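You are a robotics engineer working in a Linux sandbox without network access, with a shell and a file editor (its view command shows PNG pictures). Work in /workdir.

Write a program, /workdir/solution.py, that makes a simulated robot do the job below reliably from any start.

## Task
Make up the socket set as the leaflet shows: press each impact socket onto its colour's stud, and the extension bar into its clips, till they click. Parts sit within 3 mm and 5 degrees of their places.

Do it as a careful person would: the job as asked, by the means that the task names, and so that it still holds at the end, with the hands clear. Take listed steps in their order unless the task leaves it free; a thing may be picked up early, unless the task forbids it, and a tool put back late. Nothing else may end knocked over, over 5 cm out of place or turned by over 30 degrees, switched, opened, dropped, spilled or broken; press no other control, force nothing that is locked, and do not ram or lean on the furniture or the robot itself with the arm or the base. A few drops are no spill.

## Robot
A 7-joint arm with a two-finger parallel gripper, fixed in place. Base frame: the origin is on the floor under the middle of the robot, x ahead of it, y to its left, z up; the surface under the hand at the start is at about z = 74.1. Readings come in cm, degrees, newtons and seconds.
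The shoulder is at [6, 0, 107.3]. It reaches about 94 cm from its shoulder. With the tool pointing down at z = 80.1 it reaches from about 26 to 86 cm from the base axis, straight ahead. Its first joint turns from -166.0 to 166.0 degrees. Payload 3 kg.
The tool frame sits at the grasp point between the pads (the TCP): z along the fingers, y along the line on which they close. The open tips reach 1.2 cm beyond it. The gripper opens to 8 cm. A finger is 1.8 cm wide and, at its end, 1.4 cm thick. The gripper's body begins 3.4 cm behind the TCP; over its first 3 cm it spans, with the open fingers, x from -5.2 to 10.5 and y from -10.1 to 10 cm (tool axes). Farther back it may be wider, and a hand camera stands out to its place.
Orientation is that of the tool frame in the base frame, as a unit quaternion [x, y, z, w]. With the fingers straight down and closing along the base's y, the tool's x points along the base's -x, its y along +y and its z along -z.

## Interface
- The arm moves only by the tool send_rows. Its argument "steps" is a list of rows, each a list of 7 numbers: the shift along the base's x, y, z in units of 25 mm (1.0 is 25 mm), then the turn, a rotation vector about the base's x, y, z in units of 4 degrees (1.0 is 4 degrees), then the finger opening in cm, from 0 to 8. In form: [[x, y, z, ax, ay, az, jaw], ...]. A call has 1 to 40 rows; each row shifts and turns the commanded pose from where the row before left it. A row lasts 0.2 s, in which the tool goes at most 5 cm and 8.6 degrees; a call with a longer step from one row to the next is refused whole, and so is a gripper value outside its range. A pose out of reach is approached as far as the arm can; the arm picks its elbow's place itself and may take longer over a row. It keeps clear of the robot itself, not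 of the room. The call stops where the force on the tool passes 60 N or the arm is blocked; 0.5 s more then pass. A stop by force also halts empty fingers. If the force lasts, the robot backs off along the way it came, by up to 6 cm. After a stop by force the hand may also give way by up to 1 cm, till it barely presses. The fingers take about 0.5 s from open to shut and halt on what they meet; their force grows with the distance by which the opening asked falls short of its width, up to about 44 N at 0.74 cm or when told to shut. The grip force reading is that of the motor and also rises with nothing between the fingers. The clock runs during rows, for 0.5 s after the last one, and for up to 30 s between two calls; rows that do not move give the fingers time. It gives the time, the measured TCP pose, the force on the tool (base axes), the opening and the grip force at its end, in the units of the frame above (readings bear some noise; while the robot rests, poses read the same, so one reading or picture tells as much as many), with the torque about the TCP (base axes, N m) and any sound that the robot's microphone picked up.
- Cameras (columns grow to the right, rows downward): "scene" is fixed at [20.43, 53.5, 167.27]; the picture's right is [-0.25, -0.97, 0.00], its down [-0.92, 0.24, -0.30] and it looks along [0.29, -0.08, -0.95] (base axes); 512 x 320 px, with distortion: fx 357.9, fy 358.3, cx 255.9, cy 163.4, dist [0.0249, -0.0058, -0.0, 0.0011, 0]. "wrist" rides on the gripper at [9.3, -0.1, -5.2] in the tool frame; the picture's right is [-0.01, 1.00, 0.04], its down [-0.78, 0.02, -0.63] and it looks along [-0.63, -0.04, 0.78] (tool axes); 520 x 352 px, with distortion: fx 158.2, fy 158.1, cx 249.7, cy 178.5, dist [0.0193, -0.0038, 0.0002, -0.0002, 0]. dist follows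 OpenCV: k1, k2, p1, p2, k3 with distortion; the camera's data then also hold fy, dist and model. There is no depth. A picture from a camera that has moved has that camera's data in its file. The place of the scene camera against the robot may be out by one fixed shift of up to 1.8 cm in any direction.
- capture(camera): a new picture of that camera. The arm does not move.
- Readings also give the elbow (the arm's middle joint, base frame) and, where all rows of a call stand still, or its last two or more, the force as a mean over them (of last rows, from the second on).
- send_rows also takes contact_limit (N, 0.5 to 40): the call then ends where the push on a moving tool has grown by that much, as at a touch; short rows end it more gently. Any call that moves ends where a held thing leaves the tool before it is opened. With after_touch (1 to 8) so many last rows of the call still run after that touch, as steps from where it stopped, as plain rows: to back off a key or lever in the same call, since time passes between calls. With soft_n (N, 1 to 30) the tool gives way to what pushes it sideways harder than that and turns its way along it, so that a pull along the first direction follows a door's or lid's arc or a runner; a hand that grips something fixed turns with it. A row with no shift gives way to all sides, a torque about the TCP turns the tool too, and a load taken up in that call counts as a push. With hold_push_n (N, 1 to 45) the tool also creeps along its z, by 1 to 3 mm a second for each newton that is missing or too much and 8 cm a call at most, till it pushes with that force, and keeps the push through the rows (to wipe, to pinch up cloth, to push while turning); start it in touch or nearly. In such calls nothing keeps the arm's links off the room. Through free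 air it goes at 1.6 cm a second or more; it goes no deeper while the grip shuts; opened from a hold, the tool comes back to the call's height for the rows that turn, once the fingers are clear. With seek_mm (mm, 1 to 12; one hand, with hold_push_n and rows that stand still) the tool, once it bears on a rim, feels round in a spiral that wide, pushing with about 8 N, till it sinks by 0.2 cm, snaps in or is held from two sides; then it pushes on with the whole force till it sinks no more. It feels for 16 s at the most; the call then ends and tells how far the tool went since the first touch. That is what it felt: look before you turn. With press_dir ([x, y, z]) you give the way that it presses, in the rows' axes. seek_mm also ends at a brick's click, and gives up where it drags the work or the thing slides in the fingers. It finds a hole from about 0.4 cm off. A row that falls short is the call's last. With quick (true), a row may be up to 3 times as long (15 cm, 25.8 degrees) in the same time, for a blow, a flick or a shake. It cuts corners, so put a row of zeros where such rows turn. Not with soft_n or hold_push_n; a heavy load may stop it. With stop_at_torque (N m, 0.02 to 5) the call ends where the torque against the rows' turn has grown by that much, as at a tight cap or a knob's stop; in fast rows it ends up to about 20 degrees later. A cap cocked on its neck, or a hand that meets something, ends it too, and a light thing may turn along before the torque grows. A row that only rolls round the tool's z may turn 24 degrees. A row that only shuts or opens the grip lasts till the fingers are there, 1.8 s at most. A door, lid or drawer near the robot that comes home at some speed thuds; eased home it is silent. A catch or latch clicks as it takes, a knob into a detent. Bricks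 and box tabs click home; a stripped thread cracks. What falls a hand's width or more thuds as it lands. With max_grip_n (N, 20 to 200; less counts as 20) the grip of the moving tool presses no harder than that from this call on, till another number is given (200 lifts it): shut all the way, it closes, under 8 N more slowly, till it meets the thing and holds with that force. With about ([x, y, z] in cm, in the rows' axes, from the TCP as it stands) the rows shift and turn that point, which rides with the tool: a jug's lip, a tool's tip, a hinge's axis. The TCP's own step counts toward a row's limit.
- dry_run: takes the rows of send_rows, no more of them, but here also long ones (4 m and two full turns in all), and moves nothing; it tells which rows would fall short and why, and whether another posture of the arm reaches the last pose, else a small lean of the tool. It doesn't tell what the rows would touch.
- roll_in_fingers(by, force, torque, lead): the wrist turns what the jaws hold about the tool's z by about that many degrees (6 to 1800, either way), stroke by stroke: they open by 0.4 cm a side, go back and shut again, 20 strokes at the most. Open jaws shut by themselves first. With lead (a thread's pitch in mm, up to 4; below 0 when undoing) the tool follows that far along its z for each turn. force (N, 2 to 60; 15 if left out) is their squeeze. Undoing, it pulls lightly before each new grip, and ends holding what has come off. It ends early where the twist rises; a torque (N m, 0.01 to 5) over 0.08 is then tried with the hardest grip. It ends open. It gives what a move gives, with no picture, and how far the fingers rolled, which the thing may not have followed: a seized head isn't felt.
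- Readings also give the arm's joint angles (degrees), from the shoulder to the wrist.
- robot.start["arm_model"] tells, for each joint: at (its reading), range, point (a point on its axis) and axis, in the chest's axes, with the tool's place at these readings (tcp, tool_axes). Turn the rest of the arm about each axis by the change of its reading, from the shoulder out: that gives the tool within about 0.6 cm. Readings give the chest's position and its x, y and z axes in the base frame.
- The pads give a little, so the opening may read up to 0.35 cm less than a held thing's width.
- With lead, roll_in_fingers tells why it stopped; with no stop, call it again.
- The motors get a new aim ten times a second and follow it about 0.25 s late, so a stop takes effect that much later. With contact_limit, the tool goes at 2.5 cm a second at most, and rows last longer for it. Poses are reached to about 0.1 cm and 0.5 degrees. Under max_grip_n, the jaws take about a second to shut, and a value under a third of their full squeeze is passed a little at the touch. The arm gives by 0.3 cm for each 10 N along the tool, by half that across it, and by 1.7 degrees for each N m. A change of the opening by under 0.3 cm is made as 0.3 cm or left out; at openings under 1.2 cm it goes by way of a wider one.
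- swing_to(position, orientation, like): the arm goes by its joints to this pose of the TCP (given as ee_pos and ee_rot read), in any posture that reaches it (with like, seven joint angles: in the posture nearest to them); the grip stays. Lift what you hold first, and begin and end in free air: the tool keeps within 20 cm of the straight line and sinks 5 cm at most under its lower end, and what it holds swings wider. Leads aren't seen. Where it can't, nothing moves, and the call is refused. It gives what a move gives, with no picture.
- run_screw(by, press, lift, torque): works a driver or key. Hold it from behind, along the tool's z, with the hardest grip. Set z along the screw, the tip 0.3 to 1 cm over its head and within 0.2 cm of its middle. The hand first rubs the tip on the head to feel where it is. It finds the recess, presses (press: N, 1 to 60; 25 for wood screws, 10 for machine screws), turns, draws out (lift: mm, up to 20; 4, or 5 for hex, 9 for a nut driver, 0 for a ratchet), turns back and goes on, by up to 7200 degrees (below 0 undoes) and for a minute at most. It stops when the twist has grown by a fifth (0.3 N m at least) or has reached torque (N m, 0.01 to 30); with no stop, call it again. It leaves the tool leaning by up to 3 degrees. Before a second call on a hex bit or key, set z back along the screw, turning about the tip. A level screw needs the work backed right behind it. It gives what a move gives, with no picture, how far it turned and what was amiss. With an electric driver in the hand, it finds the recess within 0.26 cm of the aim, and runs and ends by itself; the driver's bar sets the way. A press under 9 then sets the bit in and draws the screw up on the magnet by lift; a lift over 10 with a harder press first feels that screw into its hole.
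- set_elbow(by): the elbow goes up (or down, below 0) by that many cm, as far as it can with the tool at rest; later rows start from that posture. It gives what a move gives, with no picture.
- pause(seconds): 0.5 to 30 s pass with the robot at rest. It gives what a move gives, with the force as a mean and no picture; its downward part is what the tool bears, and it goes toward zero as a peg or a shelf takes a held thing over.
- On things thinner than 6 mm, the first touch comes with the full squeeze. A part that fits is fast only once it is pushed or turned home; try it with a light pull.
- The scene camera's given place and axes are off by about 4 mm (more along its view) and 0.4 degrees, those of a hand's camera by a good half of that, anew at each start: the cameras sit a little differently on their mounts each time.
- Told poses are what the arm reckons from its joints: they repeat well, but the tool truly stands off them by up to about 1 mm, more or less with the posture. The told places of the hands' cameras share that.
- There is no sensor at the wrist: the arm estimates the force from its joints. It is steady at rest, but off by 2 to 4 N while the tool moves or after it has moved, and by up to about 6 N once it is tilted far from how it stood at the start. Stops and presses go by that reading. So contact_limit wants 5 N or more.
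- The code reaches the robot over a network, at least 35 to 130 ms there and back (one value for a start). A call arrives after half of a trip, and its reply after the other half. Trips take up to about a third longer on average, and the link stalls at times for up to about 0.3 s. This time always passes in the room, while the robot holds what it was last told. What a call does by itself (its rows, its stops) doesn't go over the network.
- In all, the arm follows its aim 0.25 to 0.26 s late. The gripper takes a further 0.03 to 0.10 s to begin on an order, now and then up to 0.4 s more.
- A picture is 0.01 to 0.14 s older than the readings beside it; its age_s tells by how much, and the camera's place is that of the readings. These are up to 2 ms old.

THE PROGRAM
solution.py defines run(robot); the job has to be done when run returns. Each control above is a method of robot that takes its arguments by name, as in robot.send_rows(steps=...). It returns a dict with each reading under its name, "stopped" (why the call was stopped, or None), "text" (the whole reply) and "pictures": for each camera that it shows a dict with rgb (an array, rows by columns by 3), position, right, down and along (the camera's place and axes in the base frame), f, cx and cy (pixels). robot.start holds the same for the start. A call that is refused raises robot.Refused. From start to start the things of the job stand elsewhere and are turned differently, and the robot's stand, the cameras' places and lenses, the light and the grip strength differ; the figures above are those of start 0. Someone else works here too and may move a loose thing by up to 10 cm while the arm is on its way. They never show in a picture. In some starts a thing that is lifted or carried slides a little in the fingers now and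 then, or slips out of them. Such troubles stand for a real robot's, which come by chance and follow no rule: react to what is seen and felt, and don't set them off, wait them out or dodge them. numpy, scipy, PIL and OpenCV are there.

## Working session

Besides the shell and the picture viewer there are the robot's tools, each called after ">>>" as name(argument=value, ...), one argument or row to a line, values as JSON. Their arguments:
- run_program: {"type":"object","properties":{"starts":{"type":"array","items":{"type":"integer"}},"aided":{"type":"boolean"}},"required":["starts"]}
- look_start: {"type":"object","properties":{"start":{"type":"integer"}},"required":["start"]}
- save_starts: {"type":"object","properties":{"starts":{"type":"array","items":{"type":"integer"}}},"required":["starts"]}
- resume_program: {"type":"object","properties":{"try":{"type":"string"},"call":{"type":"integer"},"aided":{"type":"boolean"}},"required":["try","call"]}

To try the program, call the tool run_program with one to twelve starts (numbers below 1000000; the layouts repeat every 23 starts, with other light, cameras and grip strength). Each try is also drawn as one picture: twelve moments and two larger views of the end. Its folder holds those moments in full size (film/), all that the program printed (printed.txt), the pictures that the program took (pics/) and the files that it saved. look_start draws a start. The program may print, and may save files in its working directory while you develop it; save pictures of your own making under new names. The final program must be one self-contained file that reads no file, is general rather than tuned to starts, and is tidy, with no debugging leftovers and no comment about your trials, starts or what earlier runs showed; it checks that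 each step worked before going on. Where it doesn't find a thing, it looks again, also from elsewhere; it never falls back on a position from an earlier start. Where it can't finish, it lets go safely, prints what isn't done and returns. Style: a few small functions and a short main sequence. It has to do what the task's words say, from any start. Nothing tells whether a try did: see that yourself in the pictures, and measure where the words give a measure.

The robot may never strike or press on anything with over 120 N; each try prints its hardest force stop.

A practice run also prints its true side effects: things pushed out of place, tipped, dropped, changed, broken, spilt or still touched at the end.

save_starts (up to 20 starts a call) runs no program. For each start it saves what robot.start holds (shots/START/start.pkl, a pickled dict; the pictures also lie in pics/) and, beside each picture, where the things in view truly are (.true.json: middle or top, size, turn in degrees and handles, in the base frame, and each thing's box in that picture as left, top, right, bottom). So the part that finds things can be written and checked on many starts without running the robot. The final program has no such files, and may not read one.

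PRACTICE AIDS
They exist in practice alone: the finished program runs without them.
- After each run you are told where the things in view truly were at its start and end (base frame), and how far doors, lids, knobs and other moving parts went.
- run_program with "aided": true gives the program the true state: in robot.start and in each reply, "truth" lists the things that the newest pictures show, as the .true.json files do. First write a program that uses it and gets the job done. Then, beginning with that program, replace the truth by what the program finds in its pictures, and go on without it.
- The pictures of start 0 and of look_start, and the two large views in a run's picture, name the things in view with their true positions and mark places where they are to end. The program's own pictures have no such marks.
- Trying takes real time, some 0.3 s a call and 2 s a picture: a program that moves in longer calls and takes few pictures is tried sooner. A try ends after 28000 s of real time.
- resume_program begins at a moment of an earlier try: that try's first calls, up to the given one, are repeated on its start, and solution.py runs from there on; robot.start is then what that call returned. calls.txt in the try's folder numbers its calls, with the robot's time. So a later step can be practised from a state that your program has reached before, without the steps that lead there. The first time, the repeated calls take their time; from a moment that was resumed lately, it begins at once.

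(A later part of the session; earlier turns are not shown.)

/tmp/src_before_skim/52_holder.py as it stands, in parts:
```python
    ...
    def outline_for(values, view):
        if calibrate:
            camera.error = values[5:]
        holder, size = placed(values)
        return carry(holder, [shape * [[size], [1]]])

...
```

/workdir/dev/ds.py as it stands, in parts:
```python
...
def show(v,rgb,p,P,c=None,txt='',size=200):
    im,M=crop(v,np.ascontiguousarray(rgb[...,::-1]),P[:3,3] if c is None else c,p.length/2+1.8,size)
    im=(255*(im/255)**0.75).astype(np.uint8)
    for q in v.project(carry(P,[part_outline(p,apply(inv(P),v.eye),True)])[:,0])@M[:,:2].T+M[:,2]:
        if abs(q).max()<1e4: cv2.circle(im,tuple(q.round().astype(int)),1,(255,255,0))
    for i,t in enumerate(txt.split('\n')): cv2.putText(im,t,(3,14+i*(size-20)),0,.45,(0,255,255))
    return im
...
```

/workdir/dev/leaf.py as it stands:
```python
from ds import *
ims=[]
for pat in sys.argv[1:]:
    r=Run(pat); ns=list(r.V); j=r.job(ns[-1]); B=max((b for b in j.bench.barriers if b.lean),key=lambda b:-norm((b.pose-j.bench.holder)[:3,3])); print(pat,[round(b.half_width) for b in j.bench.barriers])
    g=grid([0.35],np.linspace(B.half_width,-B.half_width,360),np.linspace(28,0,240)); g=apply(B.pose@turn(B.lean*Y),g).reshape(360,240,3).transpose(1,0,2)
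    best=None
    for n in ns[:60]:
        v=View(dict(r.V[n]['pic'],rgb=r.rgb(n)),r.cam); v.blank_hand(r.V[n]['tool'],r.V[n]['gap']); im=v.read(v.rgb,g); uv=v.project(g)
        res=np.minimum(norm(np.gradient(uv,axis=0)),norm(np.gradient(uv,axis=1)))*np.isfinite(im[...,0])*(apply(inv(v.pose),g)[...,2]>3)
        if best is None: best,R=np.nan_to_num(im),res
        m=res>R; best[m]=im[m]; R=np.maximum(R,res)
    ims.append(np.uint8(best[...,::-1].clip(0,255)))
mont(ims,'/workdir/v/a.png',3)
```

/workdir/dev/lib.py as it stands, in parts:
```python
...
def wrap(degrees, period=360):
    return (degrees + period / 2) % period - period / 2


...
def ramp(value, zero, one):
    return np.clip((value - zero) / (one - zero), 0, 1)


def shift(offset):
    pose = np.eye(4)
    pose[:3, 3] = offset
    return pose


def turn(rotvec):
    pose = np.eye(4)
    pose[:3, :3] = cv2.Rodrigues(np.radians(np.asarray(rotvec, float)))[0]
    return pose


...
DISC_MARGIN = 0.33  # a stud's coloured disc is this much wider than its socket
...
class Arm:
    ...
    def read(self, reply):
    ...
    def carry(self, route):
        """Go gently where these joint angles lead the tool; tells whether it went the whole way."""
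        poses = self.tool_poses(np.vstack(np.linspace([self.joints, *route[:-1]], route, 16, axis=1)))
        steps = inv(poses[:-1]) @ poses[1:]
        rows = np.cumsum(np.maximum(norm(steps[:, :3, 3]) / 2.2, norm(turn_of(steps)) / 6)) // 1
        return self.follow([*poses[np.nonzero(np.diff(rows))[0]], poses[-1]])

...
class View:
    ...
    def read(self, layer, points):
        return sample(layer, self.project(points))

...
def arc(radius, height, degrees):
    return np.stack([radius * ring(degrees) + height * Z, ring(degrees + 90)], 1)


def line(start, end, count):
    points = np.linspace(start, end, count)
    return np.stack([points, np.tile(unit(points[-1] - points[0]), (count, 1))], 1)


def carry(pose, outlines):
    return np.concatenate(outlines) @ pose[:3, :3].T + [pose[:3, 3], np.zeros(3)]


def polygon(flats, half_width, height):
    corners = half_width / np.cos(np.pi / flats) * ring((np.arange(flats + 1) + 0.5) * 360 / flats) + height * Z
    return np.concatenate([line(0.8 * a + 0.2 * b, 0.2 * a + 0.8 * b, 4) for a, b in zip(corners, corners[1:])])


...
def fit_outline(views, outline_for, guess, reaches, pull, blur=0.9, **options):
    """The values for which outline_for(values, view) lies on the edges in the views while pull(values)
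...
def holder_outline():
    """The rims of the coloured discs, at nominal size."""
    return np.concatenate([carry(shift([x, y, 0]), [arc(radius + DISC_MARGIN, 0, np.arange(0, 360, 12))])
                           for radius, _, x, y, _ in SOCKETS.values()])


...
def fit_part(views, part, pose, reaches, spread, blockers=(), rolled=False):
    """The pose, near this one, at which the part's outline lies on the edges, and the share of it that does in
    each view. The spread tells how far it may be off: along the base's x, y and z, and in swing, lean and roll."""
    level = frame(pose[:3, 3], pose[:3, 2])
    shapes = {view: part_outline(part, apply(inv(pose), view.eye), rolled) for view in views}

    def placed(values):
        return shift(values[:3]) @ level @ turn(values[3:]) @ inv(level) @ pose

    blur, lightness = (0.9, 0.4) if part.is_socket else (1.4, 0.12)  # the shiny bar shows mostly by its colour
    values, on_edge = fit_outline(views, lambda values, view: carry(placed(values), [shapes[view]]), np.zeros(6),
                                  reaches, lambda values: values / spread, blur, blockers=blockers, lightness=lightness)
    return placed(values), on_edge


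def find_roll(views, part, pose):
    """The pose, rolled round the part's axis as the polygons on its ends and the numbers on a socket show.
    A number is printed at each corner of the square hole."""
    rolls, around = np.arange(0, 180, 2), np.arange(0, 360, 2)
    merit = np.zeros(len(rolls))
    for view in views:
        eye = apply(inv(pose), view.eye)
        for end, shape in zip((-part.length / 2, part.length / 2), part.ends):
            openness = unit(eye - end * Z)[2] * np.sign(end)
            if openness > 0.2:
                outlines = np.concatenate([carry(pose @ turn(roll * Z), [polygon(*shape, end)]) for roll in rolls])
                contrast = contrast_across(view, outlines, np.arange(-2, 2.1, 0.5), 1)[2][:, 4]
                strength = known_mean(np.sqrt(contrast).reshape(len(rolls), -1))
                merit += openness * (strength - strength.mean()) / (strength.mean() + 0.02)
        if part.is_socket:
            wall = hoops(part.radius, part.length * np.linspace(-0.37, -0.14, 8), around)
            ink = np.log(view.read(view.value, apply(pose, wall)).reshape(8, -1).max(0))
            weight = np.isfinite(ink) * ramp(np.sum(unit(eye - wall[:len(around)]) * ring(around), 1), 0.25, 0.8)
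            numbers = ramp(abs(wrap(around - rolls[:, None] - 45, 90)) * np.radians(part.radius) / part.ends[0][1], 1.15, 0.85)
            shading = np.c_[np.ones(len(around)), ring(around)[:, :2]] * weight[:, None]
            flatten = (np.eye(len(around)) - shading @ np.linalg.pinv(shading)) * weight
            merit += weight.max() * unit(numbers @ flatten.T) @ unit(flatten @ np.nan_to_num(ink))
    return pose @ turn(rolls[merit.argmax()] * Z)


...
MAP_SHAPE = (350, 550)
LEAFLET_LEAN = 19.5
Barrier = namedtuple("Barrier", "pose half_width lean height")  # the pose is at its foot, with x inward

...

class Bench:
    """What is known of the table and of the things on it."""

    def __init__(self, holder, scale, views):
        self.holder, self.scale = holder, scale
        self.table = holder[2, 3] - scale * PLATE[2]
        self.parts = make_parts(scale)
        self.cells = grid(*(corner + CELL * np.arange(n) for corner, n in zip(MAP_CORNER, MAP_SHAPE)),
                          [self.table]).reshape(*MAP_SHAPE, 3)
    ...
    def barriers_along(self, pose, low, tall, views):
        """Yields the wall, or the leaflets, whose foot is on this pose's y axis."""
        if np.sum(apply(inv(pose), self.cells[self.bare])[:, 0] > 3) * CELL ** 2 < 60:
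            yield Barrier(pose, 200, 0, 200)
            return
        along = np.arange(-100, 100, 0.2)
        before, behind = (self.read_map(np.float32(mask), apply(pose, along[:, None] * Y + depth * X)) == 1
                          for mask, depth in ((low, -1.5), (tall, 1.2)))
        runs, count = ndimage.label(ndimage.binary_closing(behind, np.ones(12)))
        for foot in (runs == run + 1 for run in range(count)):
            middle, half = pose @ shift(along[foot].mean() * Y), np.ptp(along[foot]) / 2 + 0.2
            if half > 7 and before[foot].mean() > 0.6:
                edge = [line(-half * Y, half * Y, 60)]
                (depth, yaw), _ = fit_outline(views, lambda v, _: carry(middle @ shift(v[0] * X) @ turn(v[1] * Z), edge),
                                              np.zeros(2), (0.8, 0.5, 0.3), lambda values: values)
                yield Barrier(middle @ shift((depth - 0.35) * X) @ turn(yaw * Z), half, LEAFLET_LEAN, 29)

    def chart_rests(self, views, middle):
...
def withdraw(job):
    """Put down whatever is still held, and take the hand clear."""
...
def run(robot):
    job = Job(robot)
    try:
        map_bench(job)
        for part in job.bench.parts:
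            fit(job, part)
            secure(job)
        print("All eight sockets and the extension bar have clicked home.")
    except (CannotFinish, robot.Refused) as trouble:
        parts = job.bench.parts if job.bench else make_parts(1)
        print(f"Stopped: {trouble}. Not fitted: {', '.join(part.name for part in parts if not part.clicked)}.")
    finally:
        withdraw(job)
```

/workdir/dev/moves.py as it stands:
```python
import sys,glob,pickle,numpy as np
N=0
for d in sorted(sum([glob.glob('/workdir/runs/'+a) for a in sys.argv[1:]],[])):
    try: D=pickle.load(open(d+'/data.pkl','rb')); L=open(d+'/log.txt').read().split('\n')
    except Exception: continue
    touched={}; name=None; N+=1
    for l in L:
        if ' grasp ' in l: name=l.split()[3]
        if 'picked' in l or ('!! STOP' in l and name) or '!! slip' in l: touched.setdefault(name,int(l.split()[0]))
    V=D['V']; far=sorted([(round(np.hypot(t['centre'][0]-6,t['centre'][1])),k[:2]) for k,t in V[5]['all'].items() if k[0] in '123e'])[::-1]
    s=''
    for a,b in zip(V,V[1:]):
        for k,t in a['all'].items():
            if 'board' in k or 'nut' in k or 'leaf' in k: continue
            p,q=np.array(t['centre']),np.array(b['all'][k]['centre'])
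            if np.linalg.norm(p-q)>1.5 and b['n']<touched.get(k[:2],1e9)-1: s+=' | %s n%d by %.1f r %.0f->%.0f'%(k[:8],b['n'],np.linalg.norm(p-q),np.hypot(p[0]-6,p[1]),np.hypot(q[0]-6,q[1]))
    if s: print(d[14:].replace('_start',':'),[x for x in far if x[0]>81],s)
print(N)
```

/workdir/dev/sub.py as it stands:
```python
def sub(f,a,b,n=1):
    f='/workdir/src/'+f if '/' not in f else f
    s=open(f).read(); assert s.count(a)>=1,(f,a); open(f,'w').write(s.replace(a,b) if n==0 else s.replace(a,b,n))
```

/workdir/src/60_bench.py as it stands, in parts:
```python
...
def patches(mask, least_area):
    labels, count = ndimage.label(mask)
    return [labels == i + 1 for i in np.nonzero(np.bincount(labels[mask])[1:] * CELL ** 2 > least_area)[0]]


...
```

View /workdir/v/a.png

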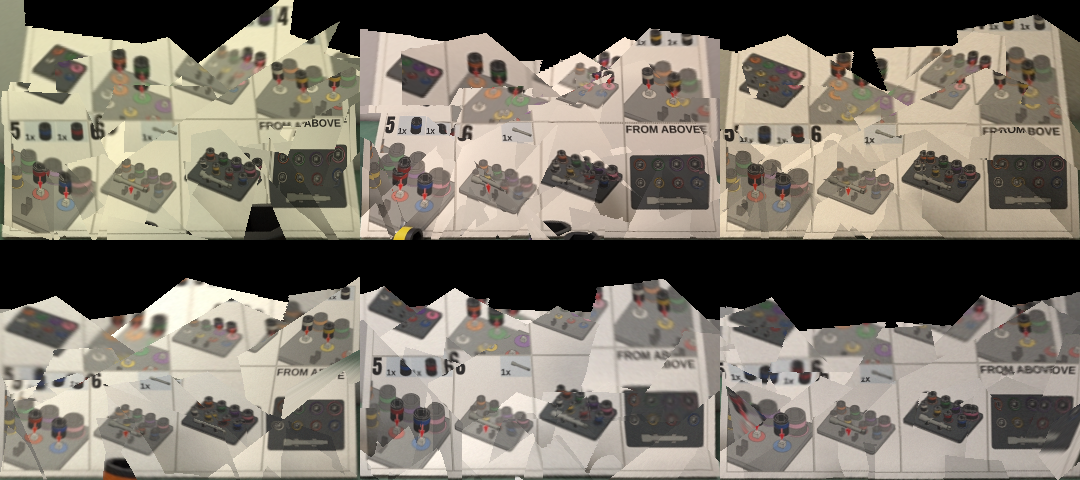

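```bash
cd /workdir; awk 'length>120{print FILENAME":"FNR": "$0}' src/*.py; cat src/50_edges.py; sed -n 45,102p src/52_holder.py; cat dev/build.sh
```

```text
src/54_parts.py:155:             numbers = ramp(abs(wrap(around - rolls[:, None] - 45, 90)) * np.radians(part.radius) / part.ends[0][1], 1.15, 0.85)
src/60_bench.py:110:                 (depth, yaw), _ = fit_outline(views, lambda v, _: carry(middle @ shift(v[0] * X) @ turn(v[1] * Z), edge),
src/60_bench.py:170:         """A flat place for the part: near its start and the holder, far from the table's edge, with room for the hand."""
# ---------------------------------------------------------------- fitting outlines to edges
# An outline is an array of points, each with the direction of the edge that it lies on.


def arc(radius, height, degrees):
    return np.stack([radius * ring(degrees) + height * Z, ring(degrees + 90)], 1)


def line(start, end, count):
    points = np.linspace(start, end, count)
    return np.stack([points, np.tile(unit(points[-1] - points[0]), (count, 1))], 1)


def carry(pose, outlines):
    return np.concatenate(outlines) @ pose[:3, :3].T + [pose[:3, 3], np.zeros(3)]


def polygon(flats, half_width, height):
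    corners = half_width / np.cos(np.pi / flats) * ring((np.arange(flats + 1) + 0.5) * 360 / flats) + height * Z
    return np.concatenate([line(0.8 * a + 0.2 * b, 0.2 * a + 0.8 * b, 4) for a, b in zip(corners, corners[1:])])


def part_outline(part, eye, rolled):
    """The edges that the part shows to this eye, all in its own frame. The polygon on its
    end is left out unless it is known how the part is rolled."""
    facing, half = heading(eye), part.length / 2
    if part.is_socket:
        sides, ends = [(part.radius, -0.9 * half, 0.9 * half)], [(part.radius, -half), (part.radius, half)]
        pieces = [arc(part.radius, height, facing + np.linspace(-55, 55, 12)) for height in part.band]
    else:
        sides = [(radius, low + 0.7, high - 0.2) for radius, low, high in part.sections[:2]]
        ends, pieces = [(part.radius, -half), (part.sections[2, 0], half)], []
    for (radius, low, high), side in product(sides, (-1, 1)):
        grazing = radius * ring(facing + side * np.degrees(np.arccos(min(1, radius / norm(eye[:2])))))
        pieces.append(line(grazing + low * Z, grazing + high * Z, int(6 + 1.8 * (high - low))))
    end_on = norm(eye[:2]) - part.radius < 0.12 * abs(eye[2])
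    pieces = [] if end_on else pieces
    for (radius, end), (flats, half_width) in zip(ends, part.ends):
        openness = unit(eye - end * Z)[2] * np.sign(end)
        if openness > 0.3:
            around = facing + np.arange(0, 360, 15)
            pieces += [arc(radius, end, around if end_on else around[5:-4])] * int(radius > 1.2 * half_width)
            pieces += [polygon(flats, half_width, end)] * int(rolled or not pieces)
        elif not end_on:
            pieces.append(arc(radius, end, facing + 180 * (openness > 0) + np.linspace(-65, 65, 12)))
    return np.concatenate(pieces)


def hidden(points, eye, blockers):
    """Which points lie behind one of these (part, pose)."""
    toward, behind = unit(eye - points), np.zeros(len(points), bool)
    for part, pose in blockers:
        nearest = dot(pose[:3, 3] - points, toward)[:, None]
        ways = np.maximum(nearest + np.arange(-0.7, 0.71, 0.4 / part.length) * part.length, 0.3)
        behind |= part.gap(pose, points[:, None] + ways[..., None] * toward[:, None]).min(1) < -0.08
    return behind


def contrast_across(view, outline, offsets, lightness):
    """For each point of an outline: its pixel, the normal there, and the contrast along that normal,
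    in which a change of mere lightness counts by the given share."""
    pixels = view.project(outline[:, 0])
    along = unit(view.project(outline[:, 0] + 0.01 * outline[:, 1]) - pixels)
    normals = along[:, ::-1] * [1, -1]
    across = pixels[:, None] + offsets[:, None] * normals[:, None]
    profiles = sum(sample(view.rgb, across + step * along[:, None]) for step in (-1, 0, 1)) / 3
    change = ndimage.gaussian_filter1d(profiles / view.camera.white, 1.6, 1, order=1, mode="nearest", truncate=2.5)
    return pixels, normals, norm(change - (1 - lightness) * change.mean(-1, keepdims=True))


def find_edges(view, outline, reach, blockers=(), lightness=0.4):
    """The edge within reach (cm) of each point of an outline: its place, its normal,
    and whether there is one (NaN where the point is not in sight)."""
    reach = np.clip(reach * view.zoom(outline[:, :1]), 1.6, 14)
    offsets = np.arange(-reach.max() - 1.5, reach.max() + 1.6, 0.5)
    pixels, normals, contrast = contrast_across(view, outline, offsets, lightness)
    seen = ~np.any(np.isnan(contrast) & (abs(offsets) < reach / 2), 1) & ~hidden(outline[:, 0], view.eye, blockers)
    before, middle, after, offsets = contrast[:, :-2], contrast[:, 1:-1], contrast[:, 2:], offsets[1:-1]
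    peaks = np.where((middle >= before) & (middle > after) & (abs(offsets) < reach), middle, 0)
    best = np.arange(len(peaks)), np.argmax(peaks * np.exp(-(offsets / reach) ** 2 / 2), 1)
    found = peaks[best] > 0.003
    offset = offsets + (before - after) / np.minimum(before - 2 * middle + after, -1e-6) / 4
    return pixels + np.where(found, offset[best], 0)[:, None] * normals, normals, np.where(seen, found, np.nan)


def fit_outline(views, outline_for, guess, reaches, pull, blur=0.9, **options):
    """The values for which outline_for(values, view) lies on the edges in the views while pull(values)
    stays small, and for each view the share of the outline in sight that is then within blur (pixels) of an edge."""
    def errors(values):
        return np.concatenate([np.sum((view.project(outline_for(values, view)[:, 0]) - places) * normals, 1)
                               for view, (places, normals, _) in zip(views, edges)] + [pull(values)])

    values = np.array(guess, float)
    for reach in reaches:
        edges = [find_edges(view, outline_for(values, view), reach, **options) for view in views]
        found = np.concatenate([found for _, _, found in edges])
        start = left = errors(values)
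        slopes = np.stack([errors(values + nudge) - start for nudge in 1e-3 * np.eye(len(values))], 1) / 1e-3
        for tolerance in np.geomspace(10 * reach, max(2 * reach, 0.4), 8):
            weights = np.ones(len(start))
            weights[:len(found)] = (found == 1) / np.hypot(tolerance, left[:len(found)])
            change = np.linalg.lstsq(slopes * weights[:, None], -start * weights, rcond=None)[0]
            left = start + slopes @ change
        values = values + change
    zooms = [view.zoom(outline_for(values, view)[:, 0]) for view in views]
    on_edge = found * (abs(errors(values)[:len(found)]) < blur * np.maximum(1, np.concatenate(zooms) / 15))
    on_edge = np.split(on_edge, np.cumsum([len(zoom) for zoom in zooms])[:-1])
    return values, np.array([known_mean(points, 0.25) for points in on_edge])
    def placed(values):
        return shift(values[:3]) @ pose @ turn(values[3] * Z), scale + values[4] / 10

    def outline_for(values, view):
        if calibrate:
            camera.error = values[5:]
        holder, size = placed(values)
        return carry(holder, [shape * [[size], [1]]])

    guess = np.r_[np.zeros(5), camera.error][:len(spread)]
    values, on_edge = fit_outline(views, outline_for, guess, reaches, pull=lambda values: values / spread)
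    return *placed(values), on_edge


def sight_holder(view, near, span):
    """The pose and scale of the bare holder as this view alone shows them, or None."""
    score, pose, scale = spot_holder(view, near, span, SCALES)
    pose, scale, on_edge = fit_holder([view], pose, scale, (0.8, 0.5, 0.3))
    return (pose, scale) if score > 3.5 and on_edge[0] > 0.7 else None


def calibrate(views, near):
    """Learn the camera's errors and its white from the views in which the holder stands as in the
    last one that shows it; gives the holder's pose and scale, or None if there are too few such views."""
    sightings = [(view, *sighting) for view in views if (sighting := sight_holder(view, near, 14))]
    sightings = [(view, pose, scale) for view, pose, scale in sightings
                 if norm((pose - sightings[-1][1])[:2, 3]) < 2.5 and angle(pose[:3, 0], sightings[-1][1][:3, 0]) < 2]
    if len(sightings) < 5:
        return None
    views, poses, scales = zip(*sightings)
    eyes, middles = np.array([view.eye for view in views]), np.array(poses)[:, :3, 3]
    across = np.eye(3) - unit(middles - eyes)[:, None] * unit(middles - eyes)[..., None]
    middle = np.linalg.solve(across.sum(0), np.einsum("nij,nj->i", across, eyes))
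    scale = np.median(scales * norm(middle - eyes) / norm(middles - eyes))
    pose, scale, on_edge = fit_holder(views, frame(middle, Z, poses[-1][:3, 0]), scale,
                                      (0.9, 0.8, 0.6, 0.4, 0.25), calibrate=True)
    views = [view for view, share in zip(views, on_edge) if share > 0.75]
    if len(views) < 6 or sum(norm(view.eye - middle) < 26 for view in views) < 3:
        return None
    pose, scale, _ = fit_holder(views, pose, scale, (0.25, 0.15), calibrate=True)
    disc = apply(pose, scale * ([*SOCKETS[15][2:4], 0] + 1.2 * ring(np.arange(0, 360, 15))))
    views[0].camera.learn_white([view.read(view.rgb, disc) for view in views], 0.5)
    return pose, scale


def track_holder(view, pose, scale, seated, blockers, reach=0.5):
    """The share of the holder's discs and seated sockets that the view bears out, and its pose near this one."""
    shape = [holder_outline() * [[scale], [1]]]
    shape += [carry(part.seat, [part_outline(part, apply(inv(pose @ part.seat), view.eye), False)[::2]])
              for part in seated]

    def placed(values):
        return pose @ shift([*values[:2], 0]) @ turn(values[2] * Z)

    values, on_edge = fit_outline([view], lambda values, _: carry(placed(values), shape), np.zeros(3),
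                                  np.geomspace(reach, 0.15, 5), lambda values: values / [0.5, 0.5, 3],
                                  blockers=blockers + [(part, pose @ part.seat) for part in seated])
    return on_edge[0], placed(values)
#!/bin/bash
# usage: build.sh [hook files...]  -> solution.py (and dev/lib.py without hooks)
cd /workdir
python3 - "$@" <<'PY'
import glob,sys
s='\n\n\n'.join(open(f).read().strip('\n') for f in sorted(glob.glob('src/*.py')))+'\n'
open('dev/lib.py','w').write(s)
open('solution.py','w').write(s+''.join(open(f).read() for f in sys.argv[1:]))
PY
python3 -c "import ast;ast.parse(open('solution.py').read())"
```

```bash
cd /workdir/dev && python moves.py '04*' '03[134]*' | cut -c1-150 | head -40
```

```text
031:10 [(87, '24')]  | 22 mm so n124 by 8.8 r 40->34
031:6 []  | 22 mm so n96 by 4.7 r 79->74
033:15 []  | 15 mm so n365 by 5.2 r 74->79
033:17 []  | socket h n25 by 5.6 r 66->70
034:22 [(89, '30'), (87, '22')]  | 24 mm so n56 by 5.8 r 75->74
034:3 []  | 27 mm so n295 by 4.3 r 79->82 | 27 mm so n302 by 3.5 r 82->84
040:40 []  | 15 mm so n344 by 9.0 r 73->65
040:41 []  | 30 mm so n158 by 6.0 r 66->67
040:42 [(83, '30')]  | 22 mm so n122 by 9.5 r 52->45
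040:43 [(89, '30')]  | 15 mm so n622 by 7.4 r 74->69
040:46 [(82, '15')]  | 19 mm so n753 by 5.2 r 53->51
040:49 []  | 24 mm so n55 by 6.7 r 42->46
040:51 [(89, '27'), (89, '24')]  | 27 mm so n214 by 8.8 r 89->98
041:55 [(85, '24')]  | 22 mm so n154 by 9.3 r 70->78
041:59 [(84, '19')]  | 24 mm so n48 by 6.3 r 37->30
042:42 [(83, '30')]  | 15 mm so n467 by 9.4 r 73->71
042:48 []  | socket h n23 by 6.3 r 59->54
042:57 []  | 24 mm so n55 by 8.7 r 43->35
48
```

```bash
cd /workdir/dev && python - <<'E'
from sub import sub
sub('54_parts.py','''            numbers = ramp(abs(wrap(around - rolls[:, None] - 45, 90)) * np.radians(part.radius) / part.ends[0][1], 1.15, 0.85)
''','''            from_corner = part.radius * np.radians(abs(wrap(around - rolls[:, None] - 45, 90)))
            numbers = ramp(from_corner / part.ends[0][1], 1.15, 0.85)
''')
sub('60_bench.py','''                edge = [line(-half * Y, half * Y, 60)]
                (depth, yaw), _ = fit_outline(views, lambda v, _: carry(middle @ shift(v[0] * X) @ turn(v[1] * Z), edge),
                                              np.zeros(2), (0.8, 0.5, 0.3), lambda values: values)
                yield Barrier(middle @ shift((depth - 0.35) * X) @ turn(yaw * Z), half, LEAFLET_LEAN, 29)
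''','''                yield Barrier(fit_line(views, middle, half) @ shift(-0.35 * X), half, LEAFLET_LEAN, LEAFLET_HEIGHT)
''')
sub('60_bench.py','LEAFLET_LEAN = 19.5\n','LEAFLET_LEAN, LEAFLET_HEIGHT = 19.5, 29\n')
sub('60_bench.py','''class Bench:''','''def fit_line(views, pose, half_length):
    """The level pose, near this one, whose y axis lies on an edge in the views."""
    def placed(values):
        return pose @ shift(values[0] * X) @ turn(values[1] * Z)

    edge = [line(-half_length * Y, half_length * Y, 60)]
    return placed(fit_outline(views, lambda values, _: place_outlines(placed(values), edge), np.zeros(2),
                              (0.8, 0.5, 0.3), lambda values: values)[0])


class Bench:''')
sub('60_bench.py','''"""A flat place for the part: near its start and the holder, far from the table's edge, with room for the hand."""''','''"""A flat, roomy place for the part: near its start and the holder, and far from the table's edge."""''')
sub('50_edges.py','def carry(pose, outlines)','def place_outlines(pose, outlines)')
sub('52_holder.py','''    return np.concatenate([carry(shift([x, y, 0]), [arc(radius + DISC_MARGIN, 0, np.arange(0, 360, 12))])''','''    return np.concatenate([place_outlines(shift([x, y, 0]), [arc(radius + DISC_MARGIN, 0, np.arange(0, 360, 12))])''')
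sub('52_holder.py',' carry(',' place_outlines(',0); sub('52_holder.py','[carry(','[place_outlines(',0)
sub('54_parts.py','''    values, on_edge = fit_outline(views, lambda values, view: carry(placed(values), [shapes[view]]), np.zeros(6),
                                  reaches, lambda values: values / spread, blur, blockers=blockers, lightness=lightness)
''','''    values, on_edge = fit_outline(views, lambda values, view: place_outlines(placed(values), [shapes[view]]),
                                  np.zeros(6), reaches, lambda values: values / spread, blur,
                                  blockers=blockers, lightness=lightness)
''')
sub('54_parts.py','''                outlines = np.concatenate([carry(pose @ turn(roll * Z), [polygon(*shape, end)]) for roll in rolls])
''','''                rim = [polygon(*shape, end)]
                outlines = np.concatenate([place_outlines(pose @ turn(roll * Z), rim) for roll in rolls])
''')
sub('90_main.py','''    finally:
        withdraw(job)''','''    finally:
        with suppress(robot.Refused):
            withdraw(job)''')
E
cd .. && dev/build.sh dev/log.py && awk 'length>120{print FILENAME":"FNR": "$0}' src/*.py; cat > dev/unused.py <<'E'
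import ast,re,collections
s=open('/workdir/dev/lib.py').read(); t=ast.parse(s)
use=collections.Counter([n.id for n in ast.walk(t) if isinstance(n,ast.Name) and isinstance(n.ctx,ast.Load)]+[n.attr for n in ast.walk(t) if isinstance(n,ast.Attribute) and isinstance(n.ctx,ast.Load)])
for n in ast.walk(t):
    names=[n.name] if isinstance(n,(ast.FunctionDef,ast.ClassDef)) else [(a.asname or a.name) for a in n.names] if isinstance(n,(ast.Import,ast.ImportFrom)) else [n.id] if isinstance(n,ast.Name) and isinstance(n.ctx,ast.Store) else [n.attr] if isinstance(n,ast.Attribute) and isinstance(n.ctx,ast.Store) else []
    for x in names:
        if not use[x] and x not in('_','__init__','run'): print('unused',x,n.lineno)
for f in ast.walk(t):
    if isinstance(f,ast.FunctionDef):
        u={n.id for n in ast.walk(f) if isinstance(n,ast.Name) and isinstance(n.ctx,ast.Load)}
        for x in {a.arg for a in f.args.args}|{n.id for n in ast.walk(f) if isinstance(n,ast.Name) and isinstance(n.ctx,ast.Store)}:
            if x not in u and x not in('_','self'): print('local',f.name,x)
E
python dev/unused.py
```

```text
local patches count
local outline_for view
```

```bash
cd /workdir/dev && python - <<'E'
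from sub import sub
sub('60_bench.py','    labels, count = ndimage.label(mask)\n','    labels, _ = ndimage.label(mask)\n')
sub('52_holder.py','def outline_for(values, view):','def outline_for(values, _):')
E
sed -i 's/carry(P,/place_outlines(P,/' ds.py; cd .. && dev/build.sh dev/log.py
```

```text
(no output)
```

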